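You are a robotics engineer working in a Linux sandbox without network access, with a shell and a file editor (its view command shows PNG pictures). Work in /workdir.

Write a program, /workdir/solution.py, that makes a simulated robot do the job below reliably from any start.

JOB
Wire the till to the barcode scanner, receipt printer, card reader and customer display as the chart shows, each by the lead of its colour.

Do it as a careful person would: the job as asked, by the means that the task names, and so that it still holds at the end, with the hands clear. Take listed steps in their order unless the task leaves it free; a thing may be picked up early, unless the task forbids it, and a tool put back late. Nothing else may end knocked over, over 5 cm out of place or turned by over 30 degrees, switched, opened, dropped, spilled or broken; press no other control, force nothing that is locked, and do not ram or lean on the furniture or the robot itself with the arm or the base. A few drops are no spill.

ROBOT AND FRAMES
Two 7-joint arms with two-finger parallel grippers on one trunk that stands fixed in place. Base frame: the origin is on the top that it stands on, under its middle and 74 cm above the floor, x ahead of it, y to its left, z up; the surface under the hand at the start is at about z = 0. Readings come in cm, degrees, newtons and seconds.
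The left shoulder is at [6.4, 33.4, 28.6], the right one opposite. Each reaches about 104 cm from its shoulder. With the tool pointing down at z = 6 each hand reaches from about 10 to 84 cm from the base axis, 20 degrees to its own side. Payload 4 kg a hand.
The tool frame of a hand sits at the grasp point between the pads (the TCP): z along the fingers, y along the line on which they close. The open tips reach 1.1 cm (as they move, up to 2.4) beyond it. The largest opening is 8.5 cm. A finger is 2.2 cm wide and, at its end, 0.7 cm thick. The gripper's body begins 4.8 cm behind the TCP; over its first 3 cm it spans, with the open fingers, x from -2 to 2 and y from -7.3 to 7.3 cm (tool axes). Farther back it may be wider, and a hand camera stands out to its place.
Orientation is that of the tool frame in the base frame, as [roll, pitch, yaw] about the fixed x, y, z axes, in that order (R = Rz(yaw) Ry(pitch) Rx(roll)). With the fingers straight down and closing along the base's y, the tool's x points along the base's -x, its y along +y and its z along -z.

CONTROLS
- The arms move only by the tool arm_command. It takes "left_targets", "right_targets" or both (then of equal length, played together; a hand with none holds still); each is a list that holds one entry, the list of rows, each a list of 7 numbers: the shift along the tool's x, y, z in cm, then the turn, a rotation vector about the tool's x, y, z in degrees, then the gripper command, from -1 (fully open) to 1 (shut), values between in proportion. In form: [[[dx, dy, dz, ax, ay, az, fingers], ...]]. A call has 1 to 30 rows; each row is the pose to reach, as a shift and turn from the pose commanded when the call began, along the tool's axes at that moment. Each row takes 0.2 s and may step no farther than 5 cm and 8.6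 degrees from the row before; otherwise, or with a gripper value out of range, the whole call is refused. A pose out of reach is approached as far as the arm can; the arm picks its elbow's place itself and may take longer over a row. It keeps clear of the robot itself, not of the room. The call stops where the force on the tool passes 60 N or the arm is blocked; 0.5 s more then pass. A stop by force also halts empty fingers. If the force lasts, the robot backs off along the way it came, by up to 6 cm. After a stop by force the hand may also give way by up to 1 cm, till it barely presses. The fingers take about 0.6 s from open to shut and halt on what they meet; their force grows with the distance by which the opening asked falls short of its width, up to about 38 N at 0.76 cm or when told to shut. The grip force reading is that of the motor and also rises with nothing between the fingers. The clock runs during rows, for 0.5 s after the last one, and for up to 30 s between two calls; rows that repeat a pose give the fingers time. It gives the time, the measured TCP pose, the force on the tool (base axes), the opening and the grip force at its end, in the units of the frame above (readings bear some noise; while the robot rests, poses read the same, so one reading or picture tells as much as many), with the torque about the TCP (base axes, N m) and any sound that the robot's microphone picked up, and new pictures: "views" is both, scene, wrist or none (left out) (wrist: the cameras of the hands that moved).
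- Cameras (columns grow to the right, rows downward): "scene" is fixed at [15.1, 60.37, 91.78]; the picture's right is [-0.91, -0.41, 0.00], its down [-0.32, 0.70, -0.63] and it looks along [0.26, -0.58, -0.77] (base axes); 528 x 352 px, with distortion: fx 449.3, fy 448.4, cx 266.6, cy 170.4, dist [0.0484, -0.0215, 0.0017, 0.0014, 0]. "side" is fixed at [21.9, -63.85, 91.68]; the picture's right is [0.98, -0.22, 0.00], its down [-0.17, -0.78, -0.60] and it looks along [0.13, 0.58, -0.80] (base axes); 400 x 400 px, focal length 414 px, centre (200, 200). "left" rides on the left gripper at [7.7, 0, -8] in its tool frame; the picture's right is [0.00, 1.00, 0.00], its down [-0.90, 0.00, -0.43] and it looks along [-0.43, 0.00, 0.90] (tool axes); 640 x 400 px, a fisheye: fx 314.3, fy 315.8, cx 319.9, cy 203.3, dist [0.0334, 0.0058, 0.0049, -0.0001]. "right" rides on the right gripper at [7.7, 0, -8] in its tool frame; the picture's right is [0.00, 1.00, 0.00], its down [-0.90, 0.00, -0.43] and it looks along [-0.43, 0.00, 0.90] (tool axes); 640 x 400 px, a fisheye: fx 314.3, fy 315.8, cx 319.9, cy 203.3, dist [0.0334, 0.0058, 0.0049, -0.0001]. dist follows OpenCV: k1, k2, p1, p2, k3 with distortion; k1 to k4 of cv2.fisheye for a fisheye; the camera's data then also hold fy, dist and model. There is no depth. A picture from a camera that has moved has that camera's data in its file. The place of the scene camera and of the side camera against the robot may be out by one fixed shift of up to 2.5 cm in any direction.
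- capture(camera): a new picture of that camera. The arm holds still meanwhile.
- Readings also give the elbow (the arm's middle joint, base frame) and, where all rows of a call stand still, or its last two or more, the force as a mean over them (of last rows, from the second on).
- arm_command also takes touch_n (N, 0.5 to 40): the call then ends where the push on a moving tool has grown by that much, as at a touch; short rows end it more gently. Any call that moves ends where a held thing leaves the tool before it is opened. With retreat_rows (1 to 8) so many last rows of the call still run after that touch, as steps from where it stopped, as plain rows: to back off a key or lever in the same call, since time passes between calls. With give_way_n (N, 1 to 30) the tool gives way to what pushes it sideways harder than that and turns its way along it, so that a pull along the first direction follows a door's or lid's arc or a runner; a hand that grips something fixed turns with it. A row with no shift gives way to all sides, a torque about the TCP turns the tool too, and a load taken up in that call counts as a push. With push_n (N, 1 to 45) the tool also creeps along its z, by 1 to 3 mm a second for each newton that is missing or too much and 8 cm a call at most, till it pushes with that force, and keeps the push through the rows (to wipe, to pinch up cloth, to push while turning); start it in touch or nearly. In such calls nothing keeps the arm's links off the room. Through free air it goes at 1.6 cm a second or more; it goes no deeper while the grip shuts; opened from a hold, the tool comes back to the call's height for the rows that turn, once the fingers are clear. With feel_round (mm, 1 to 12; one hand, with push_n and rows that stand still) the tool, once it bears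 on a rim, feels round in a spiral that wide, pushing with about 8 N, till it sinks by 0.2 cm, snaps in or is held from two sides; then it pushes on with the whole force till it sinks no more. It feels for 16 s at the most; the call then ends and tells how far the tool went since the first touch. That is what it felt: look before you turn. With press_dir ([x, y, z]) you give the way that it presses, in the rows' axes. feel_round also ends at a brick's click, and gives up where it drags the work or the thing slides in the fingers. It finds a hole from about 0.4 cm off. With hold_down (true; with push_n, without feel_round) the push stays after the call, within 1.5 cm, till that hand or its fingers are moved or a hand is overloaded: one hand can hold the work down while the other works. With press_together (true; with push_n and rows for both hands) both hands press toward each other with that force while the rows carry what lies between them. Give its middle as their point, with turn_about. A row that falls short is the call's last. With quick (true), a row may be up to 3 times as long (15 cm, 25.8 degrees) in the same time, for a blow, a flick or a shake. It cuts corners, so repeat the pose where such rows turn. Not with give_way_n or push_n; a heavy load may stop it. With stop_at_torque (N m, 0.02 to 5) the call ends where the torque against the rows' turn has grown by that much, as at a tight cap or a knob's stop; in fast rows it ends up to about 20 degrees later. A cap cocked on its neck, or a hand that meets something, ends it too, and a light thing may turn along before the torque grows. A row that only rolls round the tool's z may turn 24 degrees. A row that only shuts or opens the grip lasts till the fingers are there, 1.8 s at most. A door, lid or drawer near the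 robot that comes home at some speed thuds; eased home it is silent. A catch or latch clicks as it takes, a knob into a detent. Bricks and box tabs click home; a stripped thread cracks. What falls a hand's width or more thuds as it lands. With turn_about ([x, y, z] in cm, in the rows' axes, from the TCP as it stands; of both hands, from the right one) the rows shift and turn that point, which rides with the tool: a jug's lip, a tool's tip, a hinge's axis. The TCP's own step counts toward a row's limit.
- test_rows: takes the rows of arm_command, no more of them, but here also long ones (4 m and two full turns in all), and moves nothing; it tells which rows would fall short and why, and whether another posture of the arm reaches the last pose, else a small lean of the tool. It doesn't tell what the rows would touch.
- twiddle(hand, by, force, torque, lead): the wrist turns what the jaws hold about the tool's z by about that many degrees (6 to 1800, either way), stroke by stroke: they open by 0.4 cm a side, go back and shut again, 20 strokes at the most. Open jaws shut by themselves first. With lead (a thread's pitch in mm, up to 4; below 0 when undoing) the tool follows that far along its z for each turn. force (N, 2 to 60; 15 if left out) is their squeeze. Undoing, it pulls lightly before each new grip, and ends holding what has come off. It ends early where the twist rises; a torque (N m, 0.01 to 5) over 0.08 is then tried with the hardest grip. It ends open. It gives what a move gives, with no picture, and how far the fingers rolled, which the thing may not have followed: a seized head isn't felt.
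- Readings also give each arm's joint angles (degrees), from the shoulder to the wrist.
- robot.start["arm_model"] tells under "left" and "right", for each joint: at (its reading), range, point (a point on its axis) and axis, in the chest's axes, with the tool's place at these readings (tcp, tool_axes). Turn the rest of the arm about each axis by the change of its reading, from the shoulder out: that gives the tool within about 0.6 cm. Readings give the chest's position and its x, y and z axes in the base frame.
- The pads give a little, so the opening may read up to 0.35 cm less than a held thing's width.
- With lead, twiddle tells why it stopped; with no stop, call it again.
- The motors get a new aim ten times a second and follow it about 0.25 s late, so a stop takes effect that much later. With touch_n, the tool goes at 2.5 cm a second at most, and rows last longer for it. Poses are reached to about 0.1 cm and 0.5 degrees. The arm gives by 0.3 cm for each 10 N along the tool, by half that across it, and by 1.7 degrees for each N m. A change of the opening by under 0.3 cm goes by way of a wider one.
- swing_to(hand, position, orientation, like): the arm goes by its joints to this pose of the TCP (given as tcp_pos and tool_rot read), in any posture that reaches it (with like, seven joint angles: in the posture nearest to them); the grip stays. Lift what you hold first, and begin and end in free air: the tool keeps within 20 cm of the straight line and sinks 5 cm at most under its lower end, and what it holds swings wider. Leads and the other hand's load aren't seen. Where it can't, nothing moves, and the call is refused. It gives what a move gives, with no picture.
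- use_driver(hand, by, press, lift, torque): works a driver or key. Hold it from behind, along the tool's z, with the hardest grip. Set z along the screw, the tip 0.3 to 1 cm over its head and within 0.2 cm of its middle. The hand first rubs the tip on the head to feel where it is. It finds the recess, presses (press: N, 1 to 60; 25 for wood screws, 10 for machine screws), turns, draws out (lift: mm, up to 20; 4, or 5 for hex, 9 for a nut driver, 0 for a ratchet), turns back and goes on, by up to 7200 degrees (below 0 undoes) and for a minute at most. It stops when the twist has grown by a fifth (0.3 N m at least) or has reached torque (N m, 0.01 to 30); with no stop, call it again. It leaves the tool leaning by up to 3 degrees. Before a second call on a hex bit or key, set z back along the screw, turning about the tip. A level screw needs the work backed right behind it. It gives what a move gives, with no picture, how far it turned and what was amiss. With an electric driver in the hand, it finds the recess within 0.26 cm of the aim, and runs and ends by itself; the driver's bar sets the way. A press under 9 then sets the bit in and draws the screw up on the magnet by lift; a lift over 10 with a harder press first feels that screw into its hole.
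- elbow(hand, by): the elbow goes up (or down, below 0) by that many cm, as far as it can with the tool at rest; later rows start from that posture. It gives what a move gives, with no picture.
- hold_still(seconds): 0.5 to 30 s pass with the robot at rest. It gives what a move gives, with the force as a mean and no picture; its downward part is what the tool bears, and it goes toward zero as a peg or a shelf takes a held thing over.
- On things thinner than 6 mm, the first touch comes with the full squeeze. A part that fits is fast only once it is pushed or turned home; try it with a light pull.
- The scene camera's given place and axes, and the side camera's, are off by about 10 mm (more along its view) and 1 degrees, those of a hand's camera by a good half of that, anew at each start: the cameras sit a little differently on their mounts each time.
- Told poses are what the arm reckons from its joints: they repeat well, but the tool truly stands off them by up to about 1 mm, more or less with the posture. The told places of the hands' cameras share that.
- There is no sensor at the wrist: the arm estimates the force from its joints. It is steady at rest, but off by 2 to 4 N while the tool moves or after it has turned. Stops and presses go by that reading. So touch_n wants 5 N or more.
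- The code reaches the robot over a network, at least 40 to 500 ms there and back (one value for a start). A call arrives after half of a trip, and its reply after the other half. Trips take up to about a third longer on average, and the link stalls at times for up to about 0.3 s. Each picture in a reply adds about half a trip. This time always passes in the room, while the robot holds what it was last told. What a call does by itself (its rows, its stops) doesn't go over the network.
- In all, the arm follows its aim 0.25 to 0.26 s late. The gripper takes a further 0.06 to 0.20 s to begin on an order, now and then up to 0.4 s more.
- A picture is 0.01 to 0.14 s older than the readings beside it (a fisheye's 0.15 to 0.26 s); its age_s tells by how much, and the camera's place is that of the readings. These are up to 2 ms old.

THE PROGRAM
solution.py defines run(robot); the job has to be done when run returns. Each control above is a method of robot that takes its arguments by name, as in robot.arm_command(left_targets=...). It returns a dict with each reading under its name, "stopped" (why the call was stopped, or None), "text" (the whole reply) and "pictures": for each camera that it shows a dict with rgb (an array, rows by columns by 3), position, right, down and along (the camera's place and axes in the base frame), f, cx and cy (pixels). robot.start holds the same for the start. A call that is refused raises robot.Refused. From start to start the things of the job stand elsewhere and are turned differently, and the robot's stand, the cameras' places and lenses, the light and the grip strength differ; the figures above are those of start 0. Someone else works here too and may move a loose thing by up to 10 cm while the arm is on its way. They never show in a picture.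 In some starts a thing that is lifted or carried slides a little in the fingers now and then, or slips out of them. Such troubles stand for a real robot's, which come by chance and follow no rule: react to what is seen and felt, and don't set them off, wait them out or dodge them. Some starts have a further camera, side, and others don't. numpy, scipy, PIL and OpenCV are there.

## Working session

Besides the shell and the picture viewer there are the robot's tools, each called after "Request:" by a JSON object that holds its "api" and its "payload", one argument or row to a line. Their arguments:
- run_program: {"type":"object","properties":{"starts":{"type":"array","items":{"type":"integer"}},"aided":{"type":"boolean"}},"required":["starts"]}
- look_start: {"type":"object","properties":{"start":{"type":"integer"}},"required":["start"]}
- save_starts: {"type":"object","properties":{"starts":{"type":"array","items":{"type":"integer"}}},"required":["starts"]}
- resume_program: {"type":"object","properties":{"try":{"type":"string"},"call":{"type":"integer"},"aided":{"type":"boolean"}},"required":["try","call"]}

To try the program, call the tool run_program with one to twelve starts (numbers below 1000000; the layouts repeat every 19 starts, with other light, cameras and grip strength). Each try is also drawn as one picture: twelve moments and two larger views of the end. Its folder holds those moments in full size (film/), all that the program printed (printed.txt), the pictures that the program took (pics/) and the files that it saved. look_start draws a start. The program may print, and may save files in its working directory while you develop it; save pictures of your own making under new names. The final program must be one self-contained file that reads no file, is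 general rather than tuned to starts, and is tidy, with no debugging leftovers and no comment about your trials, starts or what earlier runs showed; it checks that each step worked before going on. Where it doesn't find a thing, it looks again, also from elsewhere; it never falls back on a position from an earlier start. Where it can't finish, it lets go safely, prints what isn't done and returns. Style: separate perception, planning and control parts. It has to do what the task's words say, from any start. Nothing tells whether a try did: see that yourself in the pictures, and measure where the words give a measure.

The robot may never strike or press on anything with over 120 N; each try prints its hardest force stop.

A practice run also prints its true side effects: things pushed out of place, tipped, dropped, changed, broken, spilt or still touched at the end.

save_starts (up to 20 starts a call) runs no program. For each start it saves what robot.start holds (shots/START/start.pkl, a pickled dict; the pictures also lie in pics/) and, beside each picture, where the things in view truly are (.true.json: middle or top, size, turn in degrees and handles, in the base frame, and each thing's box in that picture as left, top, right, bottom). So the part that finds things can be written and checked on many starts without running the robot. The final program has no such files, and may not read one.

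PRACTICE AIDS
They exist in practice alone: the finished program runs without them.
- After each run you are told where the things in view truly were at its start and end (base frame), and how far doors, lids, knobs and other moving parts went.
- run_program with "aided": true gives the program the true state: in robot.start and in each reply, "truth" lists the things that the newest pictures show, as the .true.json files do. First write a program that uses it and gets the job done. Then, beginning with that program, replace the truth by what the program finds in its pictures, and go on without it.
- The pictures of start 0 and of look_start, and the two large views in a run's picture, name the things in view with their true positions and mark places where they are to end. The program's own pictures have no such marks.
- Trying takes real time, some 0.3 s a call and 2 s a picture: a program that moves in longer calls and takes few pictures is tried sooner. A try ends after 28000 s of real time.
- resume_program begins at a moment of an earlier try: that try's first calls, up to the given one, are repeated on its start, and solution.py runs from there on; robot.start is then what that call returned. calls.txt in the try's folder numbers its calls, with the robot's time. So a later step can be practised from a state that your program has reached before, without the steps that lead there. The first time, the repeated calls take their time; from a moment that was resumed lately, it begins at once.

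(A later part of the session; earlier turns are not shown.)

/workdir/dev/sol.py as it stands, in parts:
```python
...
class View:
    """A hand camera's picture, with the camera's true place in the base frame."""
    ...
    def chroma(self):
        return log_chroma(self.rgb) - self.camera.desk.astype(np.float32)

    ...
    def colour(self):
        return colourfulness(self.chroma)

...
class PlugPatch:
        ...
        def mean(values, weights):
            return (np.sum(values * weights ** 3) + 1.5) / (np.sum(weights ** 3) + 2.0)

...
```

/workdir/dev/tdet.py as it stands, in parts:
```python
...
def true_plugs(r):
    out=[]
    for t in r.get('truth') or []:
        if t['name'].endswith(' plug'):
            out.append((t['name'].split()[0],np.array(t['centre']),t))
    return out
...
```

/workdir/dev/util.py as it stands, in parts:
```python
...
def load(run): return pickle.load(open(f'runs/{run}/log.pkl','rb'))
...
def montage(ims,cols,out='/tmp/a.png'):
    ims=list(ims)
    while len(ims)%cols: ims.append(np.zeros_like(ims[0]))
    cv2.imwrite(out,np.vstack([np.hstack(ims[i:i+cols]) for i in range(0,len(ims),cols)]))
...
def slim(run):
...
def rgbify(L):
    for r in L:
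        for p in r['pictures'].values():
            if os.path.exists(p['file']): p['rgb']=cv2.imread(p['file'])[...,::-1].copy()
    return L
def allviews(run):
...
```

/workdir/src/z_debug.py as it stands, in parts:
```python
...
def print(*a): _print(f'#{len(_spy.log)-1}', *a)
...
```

Request:
{"api": "resume_program", "payload": {
  "try": "009_start26",
  "call": 316,
  "aided": true
}}

```text
start 26: the program ran to its end; ended at 1233 s after 226 calls; force stops 0; side effects: none; picture: runs/010_start26/film.png
truly, at the start (base frame, cm): red lead middle [28.4, -7.4, 0.3]; red plug middle [22.2, 8.2, 0.6], turned 30.0 degrees; red plug middle [18.0, 5.8, 0.6], turned 30.0 degrees; yellow lead middle [33.8, -13.2, 0.4]; yellow plug middle [32.8, 3.5, 0.6], turned 12.0 degrees; yellow plug middle [28.5, 2.5, 0.6], turned 23.0 degrees; blue lead middle [22.2, 35.2, 0.5]; blue plug middle [24.6, 18.3, 0.7], turned -180.0 degrees; blue plug middle [19.8, 18.4, 0.7], turned -180.0 degrees; green lead middle [24.7, 27.0, 0.3]; green plug middle [34.4, 13.4, 0.6], turned -160.0 degrees; green plug middle [30.2, 10.9, 0.6], turned -152.0 degrees; card reader middle [46.7, -10.1, 4.0], turned -89.0 degrees; customer display middle [47.9, -25.1, 7.3], turned -90.0 degrees; till middle [49.5, 10.0, 9.7], turned -90.0 degrees; receipt printer middle [47.6, 31.4, 4.7], turned -88.0 degrees
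truly, at the end (base frame, cm): red lead middle [30.2, 23.3, 0.9]; red plug middle [41.6, 7.0, 2.8], turned -89.0 degrees; red plug middle [41.7, 46.0, 2.8], turned -90.0 degrees; yellow lead middle [25.4, 19.9, 1.1]; yellow plug middle [41.6, 18.6, 2.8], turned -89.0 degrees; yellow plug middle [39.7, 31.1, 2.8], turned -88.0 degrees; blue lead middle [22.2, 4.4, 1.0]; blue plug middle [41.7, -10.2, 2.8], turned -91.0 degrees; blue plug middle [12.9, 1.8, 0.8], turned 109.0 degrees; green lead middle [31.2, -6.0, 1.1]; green plug middle [41.7, 1.2, 2.8], turned -89.0 degrees; green plug middle [41.4, -25.1, 2.8], turned -91.0 degrees; barcode scanner middle [49.6, 46.0, 6.6], turned -90.0 degrees; receipt printer middle [47.7, 31.4, 4.7], turned -88.0 degrees; till middle [49.6, 10.0, 9.7], turned -90.0 degrees; card reader middle [49.5, -10.1, 4.0], turned -89.0 degrees
63 None
#146   stale [(array([12.7,  1.8,  0.7]), 17, 0.94)]
#146 ('blue', 'till') [12.7  1.8  0.7] 17 0.94 ('right', 2.2)
#150   SETBACK the blue plug has moved
#151 ('blue', 'till') [14.2  2.6  0.7] 47 0.42 ('right', 1.8)
#153   stale [(array([12.8,  1.7,  0.7]), 18, 0.95)]
#153 ('blue', 'till') [12.8  1.7  0.7] 18 0.95 ('right', 1.7)
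#157   SETBACK the blue plug has moved
#158 ('blue', 'till') [12.8  1.6  0.7] -145 0.65 None
#160   stale [(array([12.7,  1.9,  0.7]), 18, 0.94)]
#160 ('blue', 'till') [12.7  1.9  0.7] 18 0.94 ('right', 2.2)
#164   SETBACK the blue plug has moved
#165 ('blue', 'till') [12.8  1.6  0.7] -145 0.63 None
#167   stale [(array([12.7,  1.9,  0.7]), 18, 0.94)]
#167 ('blue', 'till') [12.7  1.9  0.7] 18 0.94 ('right', 2.2)
#171   SETBACK the blue plug has moved
#172 ('blue', 'till') [14.2  2.6  0.7] 47 0.42 ('right', 1.8)
#174   stale [(array([12.8,  1.7,  0.7]), 18, 0.95)]
#174 ('blue', 'till') [12.8  1.7  0.7] 18 0.95 ('right', 1.7)
#178   SETBACK the blue plug has moved
#179 ('blue', 'till') [14.2  2.6  0.7] 46 0.42 ('right', 1.8)
#181   stale [(array([12.7,  1.7,  0.7]), 18, 0.95)]
#181 ('blue', 'till') [12.7  1.7  0.7] 18 0.95 ('right', 1.6)
#185   SETBACK the blue plug has moved
#186 ('blue', 'till') [12.8  1.6  0.7] -145 0.65 None
#188   stale [(array([12.7,  1.9,  0.7]), 17, 0.94)]
#188 ('blue', 'till') [12.7  1.9  0.7] 17 0.94 ('right', 2.3)
#192   SETBACK the blue plug has moved
#193 ('blue', 'till') [14.2  2.6  0.7] 48 0.42 ('right', 1.9)
#195   stale [(array([12.8,  1.7,  0.7]), 18, 0.95)]
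#195 ('blue', 'till') [12.8  1.7  0.7] 18 0.95 ('right', 1.7)
#199   SETBACK the blue plug has moved
#200 ('blue', 'till') [14.2  2.4  0.7] 32 0.42 ('right', 1.6)
#204   SETBACK the blue plug has moved
#205 ('blue', 'till') [14.2  2.6  0.7] 46 0.42 ('right', 1.8)
#207   stale [(array([12.8,  1.7,  0.7]), 17, 0.95)]
#207 ('blue', 'till') [12.8  1.7  0.7] 17 0.95 ('right', 1.7)
#211   SETBACK the blue plug has moved
#212 ('blue', 'till') [12.7  1.6  0.7] -145 0.64 None
#214   stale [(array([12.7,  1.9,  0.7]), 17, 0.94)]
#214 ('blue', 'till') [12.7  1.9  0.7] 17 0.94 ('right', 2.3)
#218   SETBACK the blue plug has moved
#219 ('blue', 'till') [14.2  2.6  0.7] 47 0.42 ('right', 1.8)
#221   stale [(array([12.8,  1.7,  0.7]), 18, 0.95)]
#221 ('blue', 'till') [12.8  1.7  0.7] 18 0.95 ('right', 1.6)
#225   SETBACK the blue plug has moved
#226 Not done: the blue lead isn't seen to be home in the till
wall 804 cpu 127 sim 1233.4 calls 227 pics 74
```

```bash
cd /workdir; head -70 runs/010_start26/printed.txt
```

```text
#0 ('red', 'till') [42.8   7.04  2.8 ] -0.0 0.1
#0 ('red', 'device') [43.05 46.02  2.8 ] 0.8 0.1
#0 ('yellow', 'till') [42.81 18.65  2.81] -0.0 0.1
#0 ('yellow', 'device') [41.05 31.15  2.8 ] 2.0 0.1
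#0 ('blue', 'till') [42.82 12.84  2.8 ] -0.0 0.1
#0 ('blue', 'device') [ 42.85 -10.28   2.8 ] 1.2 0.1
#0 ('green', 'till') [42.8   1.26  2.8 ] -0.0 0.1
#0 ('green', 'device') [ 42.7  -25.12   2.8 ] -0.9 0.1
#2 search {'blue'} [33. 10. 24.]
#2 ('blue', 'till') [35.7 10.7  0.7] -7 0.93 ('right', 0.9)
#9   grip [-0.4  0.   0. ] 3.2 0.17 width 2.09
#9   roll 20.56314614111114
#11   put away [32.   9.   0.7]
#16   SETBACK the grip on the blue plug is 3.25 cm wide
#17 ('blue', 'till') [32.   9.   0.7] -7 0.72 ('right', 2.8)
#26   grip [-1.  0.  0.] 2.35 0.17 width 2.09
#26   roll 58.80265325509035
#28   put away [21.5  6.   0.7]
#30   SETBACK the right hand was held up on its way
#32   put away [21.1  7.1  0.7]
#38 ('blue', 'till') [21.1  7.1  0.7] 21 0.72 ('right', 1.1)
#45   grip [-0.3 -0.   0. ] 3.2 0.0 width 1.39
#45   roll -89.95327004905808
#47   put away [18.6  4.   0.7]
#49   SETBACK the right hand was held up on its way
#51   put away [18.2  5.   0.7]
#57 ('blue', 'till') [18.2  5.   0.7] 19 0.72 ('right', 1.3)
#64   grip [-0.3  0.  -0. ] 3.2 0.0 width 1.39
#64   roll 89.7378395462181
#66   put away [14.2  3.7  0.7]
#68   SETBACK the right hand was held up on its way
#70   put away [13.9  4.7  0.7]
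#76 ('blue', 'till') [13.9  4.7  0.7] 19 0.72 ('right', 1.2)
#83   grip [-0.4  0.   0. ] 3.2 0.0 width 1.39
#83   roll -87.90633965447131
#85   put away [13.3  0.7  0.7]
#87   SETBACK the right hand was held up on its way
#89   put away [12.9  1.8  0.7]
#95 ('blue', 'till') [12.9  1.8  0.7] 19 0.72 ('right', 1.4)
#102   grip [-0.3  0.  -0. ] 3.2 0.0 width 1.39
#102   roll 0.9774549423681088
#102   SETBACK the grip on the blue plug is 1.39 cm wide
#104 ('blue', 'till') [12.8  1.8  0.7] 18 0.96 ('right', 1.4)
#108   SETBACK the blue plug has moved
#109 ('blue', 'till') [14.2  2.6  0.7] 47 0.42 ('right', 1.8)
#111   stale [(array([12.8,  1.7,  0.7]), 18, 0.95)]
#111 ('blue', 'till') [12.8  1.7  0.7] 18 0.95 ('right', 1.7)
#115   SETBACK the blue plug has moved
#116 ('blue', 'till') [14.1  2.6  0.7] 47 0.42 ('right', 1.8)
#118   stale [(array([12.8,  1.7,  0.7]), 18, 0.95)]
#118 ('blue', 'till') [12.8  1.7  0.7] 18 0.95 ('right', 1.7)
#122   SETBACK the blue plug has moved
#123 ('blue', 'till') [14.2  2.6  0.7] 47 0.42 ('right', 1.9)
#125   stale [(array([12.8,  1.7,  0.7]), 18, 0.95)]
#125 ('blue', 'till') [12.8  1.7  0.7] 18 0.95 ('right', 1.7)
#129   SETBACK the blue plug has moved
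#130 ('blue', 'till') [12.7  1.5  0.7] -145 0.67 None
#132   stale [(array([12.7,  1.8,  0.7]), 17, 0.94)]
#132 ('blue', 'till') [12.7  1.8  0.7] 17 0.94 ('right', 2.2)
#136   SETBACK the blue plug has moved
#137 ('blue', 'till') [13.   1.5  0.7] -136 0.56 None
#139   stale [(array([12.7,  1.9,  0.7]), 17, 0.95)]
#139 ('blue', 'till') [12.7  1.9  0.7] 17 0.95 ('right', 2.1)
#143   SETBACK the blue plug has moved
#144 ('blue', 'till') [12.7  1.6  0.7] -145 0.63 None
#146   stale [(array([12.7,  1.8,  0.7]), 17, 0.94)]
#146 ('blue', 'till') [12.7  1.8  0.7] 17 0.94 ('right', 2.2)
#150   SETBACK the blue plug has moved
#151 ('blue', 'till') [14.2  2.6  0.7] 47 0.42 ('right', 1.8)
#153   stale [(array([12.8,  1.7,  0.7]), 18, 0.95)]
```

View /workdir/runs/010_start26/film.png

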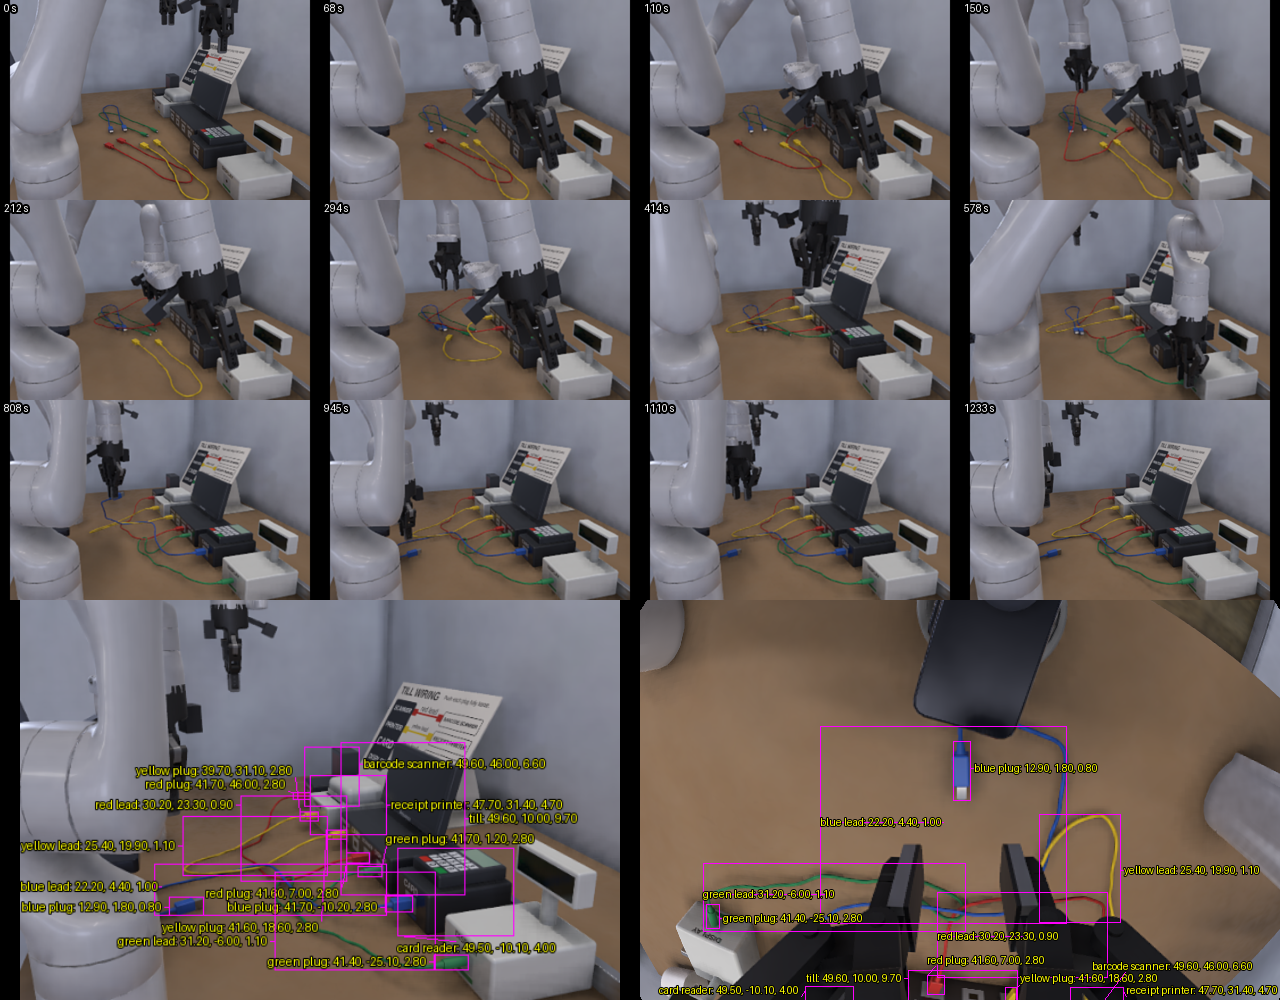

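```bash
cd /workdir/dev; cat util.py | head -60; python - <<'E'
from util import *
from tdet import true_plugs
L=slim('10s26')
for i in list(range(2,50))+[64,65,66,67,68,69]:
    r=L[i]; b=[(np.round(p,2),t.get('tilt')) for c,p,t in true_plugs(r) if c=='blue' and p[0]<40] if 'truth' in r else None
    print(i,r['call'][0][:5],np.round(r['right_tcp_pos'],1),np.round(r['right_tool_rot']),r['right_width'],b, r['stopped'] or '')
for i in (30,49,68): print(L[i]['text'][:700]); print(L[i]['call'][1]['right_targets'][0][-1])
E
```

```text
import sys,pickle,time; sys.path[:0]=['dev']
from sol import *
def tp(r,h): return Pose(np.array(r[h+'_tcp_pos']),Rotation.from_euler('xyz',r[h+'_tool_rot'],degrees=True).as_matrix())
def views(L,h,cam=None):
    R=[r for r in L if r.get('pictures') and h in r['pictures']]
    cam=cam or calibrate_camera([(r['pictures'][h],tp(r,h)) for r in R if r[h+'_width']>8.4][:6])
    V=[View(r['pictures'][h],cam,r[h+'_width']) for r in R]
    for v,r in zip(V,R): v.reply=r
    return V
def load(run): return pickle.load(open(f'runs/{run}/log.pkl','rb'))
NM={FLAT:'F',BLOCK:'B',BARREL:'O'}
def overlay(v,pl,sc=6,r=42):
    c=np.round(v.project(pl.pose.p)).astype(int); r=int(3.3*314/v.distance(pl.pose.p)); sc=400/(2*r)
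    M=np.array([[-sc,0,200+sc*c[0]],[0,-sc,200+sc*c[1]]])
    im=cv2.warpAffine((255*(v.rgb[...,::-1]/255)**.8).astype(np.uint8),M,(400,400),flags=cv2.INTER_CUBIC)
    for part in plug_parts(pl.shape):
        uv=v.project(pl.pose.carry(part))@M[:,:2].T+M[:,2]
        cv2.polylines(im,[cv2.convexHull((uv*16).astype(np.int32))],True,(255,0,255),1,cv2.LINE_AA,4)
    return im
def montage(ims,cols,out='/tmp/a.png'):
    ims=list(ims)
    while len(ims)%cols: ims.append(np.zeros_like(ims[0]))
    cv2.imwrite(out,np.vstack([np.hstack(ims[i:i+cols]) for i in range(0,len(ims),cols)]))
import glob,os
def slim(run):
    n,_,s=str(run).partition("s"); d=glob.glob(f"runs/{int(n):03d}_start{s or chr(42)}")[0]
    L=pickle.load(open(d+'/slim.pkl','rb')); files=sorted(glob.glob(d+'/pics/*.png'))
    files=[f for f in files if not os.path.basename(f).startswith('000_')]
    for i,r in enumerate(L):
        for h,p in r['pictures'].items():
            f=f'{d}/pics/000_{h}.png' if i==0 else files.pop(0)
            assert h in os.path.basename(f),(f,h,i)
            p['file']=f
    return L
def rgbify(L):
    for r in L:
        for p in r['pictures'].values():
            if os.path.exists(p['file']): p['rgb']=cv2.imread(p['file'])[...,::-1].copy()
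    return L
def allviews(run):
    L=rgbify(slim(run)); V={}
    for h in HANDS:
        R=[(i,r) for i,r in enumerate(L) if h in r['pictures'] and 'rgb' in r['pictures'][h]]
        if len(R)<2: continue
        cam=calibrate_camera([(r['pictures'][h],tp(r,h)) for i,r in R if r[h+'_width']>8.4][:3])
        for i,r in R:
            v=View(r['pictures'][h],cam,r[h+'_width']); v.reply=r; v.hand=h; V[i]=v
    return L,dict(sorted(V.items()))Traceback (most recent call last):
  File "<stdin>", line 3, in <module>
  File "/workdir/dev/util.py", line 26, in slim
    n,_,s=str(run).partition("s"); d=glob.glob(f"runs/{int(n):03d}_start{s or chr(42)}")[0]
                                     ~~~~~~~~~~~~~~~~~~~~~~~~~~~~~~~~~~~~~~~~~~~~~~~~~~~^^^
IndexError: list index out of range
```

```bash
cd /workdir/dev; cat pics.py; ls ../runs/010_start26/pics | head -40
```

```text
from util import *
# pics.py run cols scale calls...
L=slim(sys.argv[1]); cols=int(sys.argv[2]); sc=float(sys.argv[3]); ims=[]
ids=[int(a) for a in sys.argv[4:] if '-' not in a]+[i for a in sys.argv[4:] if '-' in a for i in range(int(a.split('-')[0]),min(len(L),int(a.split('-')[1])+1))]
for i in sorted(ids):
    for h,p in L[i]['pictures'].items():
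        if not os.path.exists(p['file']): continue
        im=cv2.imread(p['file'])
        if h in HANDS: im=im[::-1,::-1]
        im=cv2.resize((255*(im/255)**.8).astype(np.uint8),(int(640*sc),int(400*sc)),interpolation=cv2.INTER_CUBIC if sc>1 else cv2.INTER_AREA)
        cv2.putText(im,f'#{i} {h}',(5,18),0,0.6,(0,255,255),2); ims.append(im)
montage(ims,cols)
363_right.json
363_right.png
365_right.json
365_right.png
367_right.json
367_right.png
372_right.json
372_right.png
383_right.json
383_right.png
385_right.json
385_right.png
390_right.json
390_right.png
394_right.json
394_right.png
403_right.json
403_right.png
405_right.json
405_right.png
410_right.json
410_right.png
414_right.json
414_right.png
423_right.json
423_right.png
425_right.json
425_right.png
430_right.json
430_right.png
434_right.json
434_right.png
442_right.json
442_right.png
444_right.json
444_right.png
450_right.json
450_right.png
454_right.json
454_right.png
```

```bash
cd /workdir; PYTHONPATH=dev python - <<'E'
from util import *
from tdet import true_plugs
L=pickle.load(open('runs/010_start26/slim.pkl','rb'))
print({h:list(p) for h,p in L[0]['pictures'].items()}.keys(), sum(len(r['pictures']) for r in L[1:]), len(glob.glob('runs/010_start26/pics/*.png')))
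for i in list(range(2,50))+[64,65,66,67,68,69]:
    r=L[i]; b=[(np.round(p,2).tolist(),t.get('tilt')) for c,p,t in true_plugs(r) if c=='blue' and p[0]<40] if r.get('truth') else None
    print(i,r['call'][0][:5],np.round(r['right_tcp_pos'],1),np.round(r['right_tool_rot']),r['right_width'],b, r['stopped'] or '')
for i in (30,49): print(L[i]['text'][:900]); print(np.round(L[i]['call'][1]['right_targets'][0][-1],1))
E
```

```text
Traceback (most recent call last):
  File "<stdin>", line 1, in <module>
  File "/workdir/dev/util.py", line 2, in <module>
    from sol import *
  File "/workdir/dev/sol.py", line 12, in <module>
    import cv2
ModuleNotFoundError: No module named 'cv2'
```

```bash
cd /workdir; cat > dev/q2.py <<'E'
from util import *
L0,V0=allviews('9s26'); cam=[v for v in V0.values() if v.hand=='right'][0].camera
L=rgbify(slim('10s26')); ims=[]
for i in (6,23,42,105,107,108,110):
    if not L[i]['pictures']: print('none',i); continue
    v=View(L[i]['pictures']['right'],cam,L[i]['right_width'])
    im=(255*(v.rgb[...,::-1]/255)**.8).astype(np.uint8); m=cv2.cvtColor((np.minimum(v.colour['blue'],1)*255).astype(np.uint8),cv2.COLOR_GRAY2BGR)
    ims+=[im[::-1,::-1],m[::-1,::-1]]
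    if i>100: print(i,v.rgb[330:340,300:310].mean((0,1)),v.chroma[330:340,300:310].mean((0,1)))
montage([cv2.resize(i,(480,300)) for i in ims],4)
E
python dev/q2.py
```

```text
none 105
none 107
108 [136.17 109.86  85.11] [ 0.00739245 -0.01849199]
none 110
```

View /tmp/a.png

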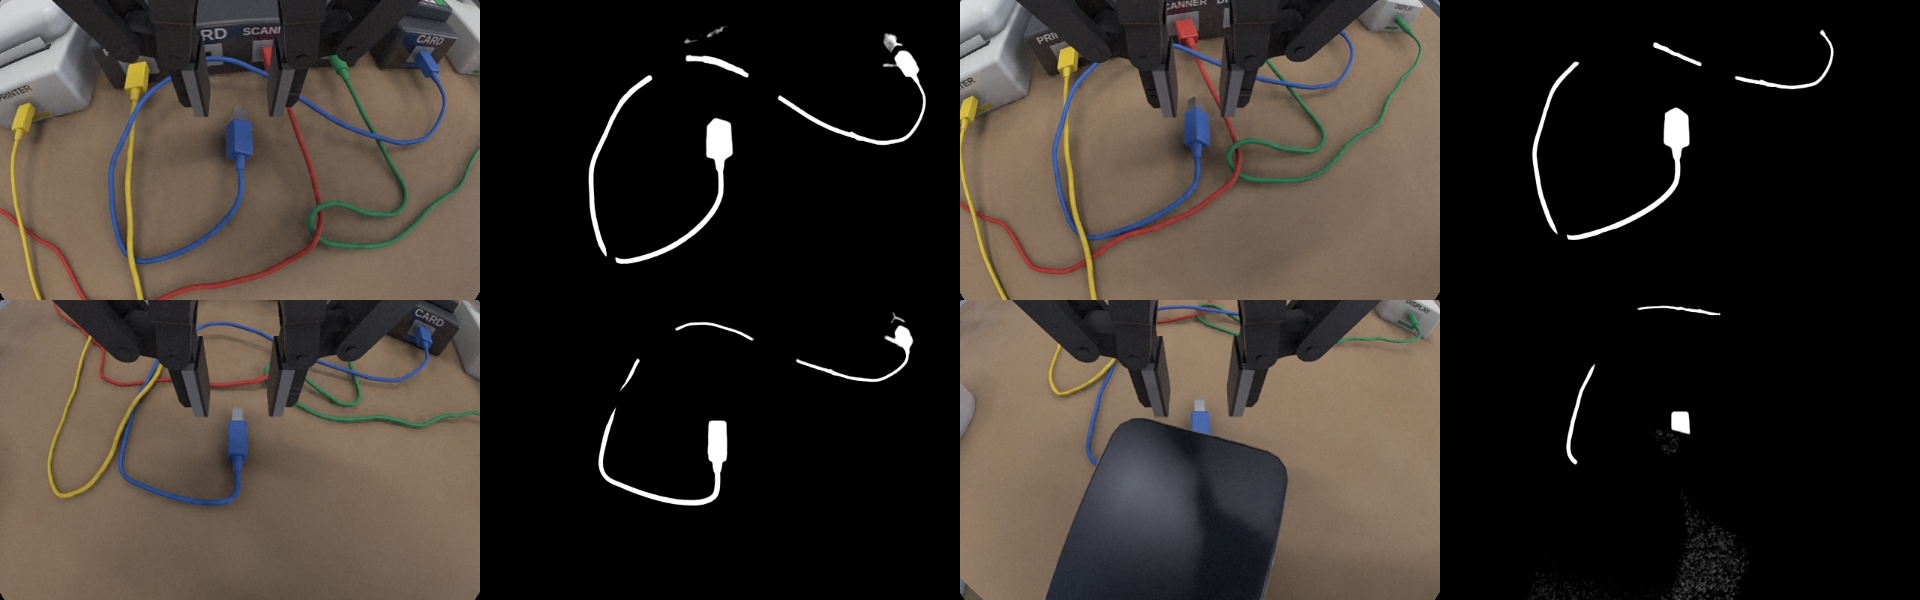

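```bash
cd /workdir; sed -n 105,148p runs/009_start26/printed.txt; sed -n 285,292p runs/009_start26/calls.txt | cut -c1-150
```

```text
#250 ('blue', 'till') [22.6 16.7  0.7] -16 0.88 ('right', 3.0)
#253   stale [(array([22.9, 15.8,  0.7]), -91, 0.96), (array([21.4, 16.8,  0.7]), -91, 0.78)]
#253 ('blue', 'till') [22.9 15.8  0.7] -91 0.96 ('right', 2.5)
#255   shift 1.73 [23.2 21.4  2.4] [30.3 25.   2.4] right 0.96
#259   grip [-5.4  0.1 -3. ] 1.6 1.66 width 0.32
#263 ('blue', 'device') [25.6 22.4  0.7] -150 0.72 ('right', 3.5)
#268   lie [-0.04 -0.    0.1  -0.16 -0.88 -0.05] 0.96 0.96 [ 0.03 -0.02  0.    0.    0.    0.01]
#271   grip [-1.3  0.  -0. ] 2.35 1.15 width 1.59
#275   sight True [ 39.95 -10.28   2.8 ] 1.2 [ 39.99 -10.27   2.8 ] 1.2
#278   slip [-0.28  1.77] 1.59
#278   line up [ 0.11 -0.   -0.    0.    0.    0.  ]
#281   push {'push_n': 20.0} [ 1.59 -0.09 -0.05  0.1   0.6   0.16] [-6.5, 0.4, 1.6] 
      #282 arm_command snap None
#282   push {'push_n': 20.0} [ 2.63 -0.1  -0.   -0.1   1.3   0.37] [-19.2, 2.1, 6.7] snap
#286   check ('blue', 'device') -0.04
#286 ('blue', 'till') [16.9 16.1  0.7] -143 0.95 ('right', 5.5)
#291   lie [-0.11  0.    0.29  0.46  2.57  0.11] 0.97 0.97 [ 0.06 -0.    0.    0.    0.    0.18]
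#294   grip [-0.1 -0.  -0. ] 2.35 0.14 width 1.59
#298   sight True [42.88 12.84  2.8 ] -0.4 [42.87 12.82  2.81] -0.4
#301   slip [-0.37  4.07] 1.59
#301   line up [ 0.    0.01 -0.    0.    0.   -0.  ]
#304   push {'push_n': 20.0} [-0.6   0.03  0.01 -0.5   1.3   0.23] [-19.6, -4.6, 4.1] 
#305   push {'push_n': 20.0} [-0.54  0.04  0.03 -0.5   1.4   0.33] [-20.4, -5.1, 3.3] 
#306   push {'push_n': 20.0} [-0.52  0.04  0.03 -0.5   1.5   0.24] [-20.7, -5.9, 2.7] 
      #307 arm_command None stopped in row 8 (right hand): it sank and bears again, or is held from two sides; the commanded pose is now the measured one
#307   push {'push_n': 24.0, 'feel_round': 4.0} [-0.41  0.07  0.09  0.2   1.   -0.07] [-1.3, -0.4, 1.3] 
#308   push {'push_n': 26.0} [-0.32  0.07  0.13 -0.41  2.5   0.44] [-25.2, -7.4, 9.0] 
#309   SETBACK the blue plug didn't go home in the till
#311   put away [35.5 11.   0.7]
      #314 arm_command None stopped in row 6 (right hand): the force on the tool changed by as much as was asked; the commanded pose now lies on the row's line, as far along as the tool got
#316 ('blue', 'till') [35.5 11.   0.7] 0 0.72 ('right', 0.7)
#320   lie [-0.16  0.02  0.37 18.39  0.55  0.83] 0.89 0.96 [ 0.11 -0.    0.    0.    0.   -0.09]
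#323   grip [-0.4  0.  -0. ] 3.2 0.07 width 2.09
#323   SETBACK the grip on the blue plug is 2.09 cm wide
#325 ('blue', 'till') [35.6 10.7  0.7] -6 0.93 ('right', 0.7)
#329   lie [-0.23  0.01  0.58  1.73 21.03 -0.03] 0.87 0.91 [ 0.12  0.    0.    0.    0.   -0.19]
#332   grip [-1.3  0.  -0. ] 3.2 0.05 width 2.12
#332   SETBACK the grip on the blue plug is 2.12 cm wide
#334 ('blue', 'till') [35.6 10.4  0.7] -8 0.91 ('right', 0.7)
#336   shift 0.13 [37.3 10.2  2.8] [35.8 13.9  2.8] right 0.9
#340   grip [1.8 0.  0. ] 3.2 0.22 width 2.12
#345 ('blue', 'till') [34.  14.1  0.7] -8 0.72 ('right', 1.0)
#350   lie [-0.17  0.04  0.39 23.36  0.25  0.95] 0.87 0.96 [0.12 0.02 0.   0.   0.   0.04]
#353   grip [-0.4  0.   0. ] 3.2 0.02 width 2.12
285 658.9 s arm_command
286 659.9 s arm_command
287 669.1 s swing_to
288 673.6 s swing_to
289 674.5 s arm_command
290 677.3 s arm_command
291 678.3 s arm_command
292 680.2 s arm_command
```

```bash
cd /workdir; python dev/pics.py 9s26 3 1.0 283-311; echo ok
```

```text
ok
```

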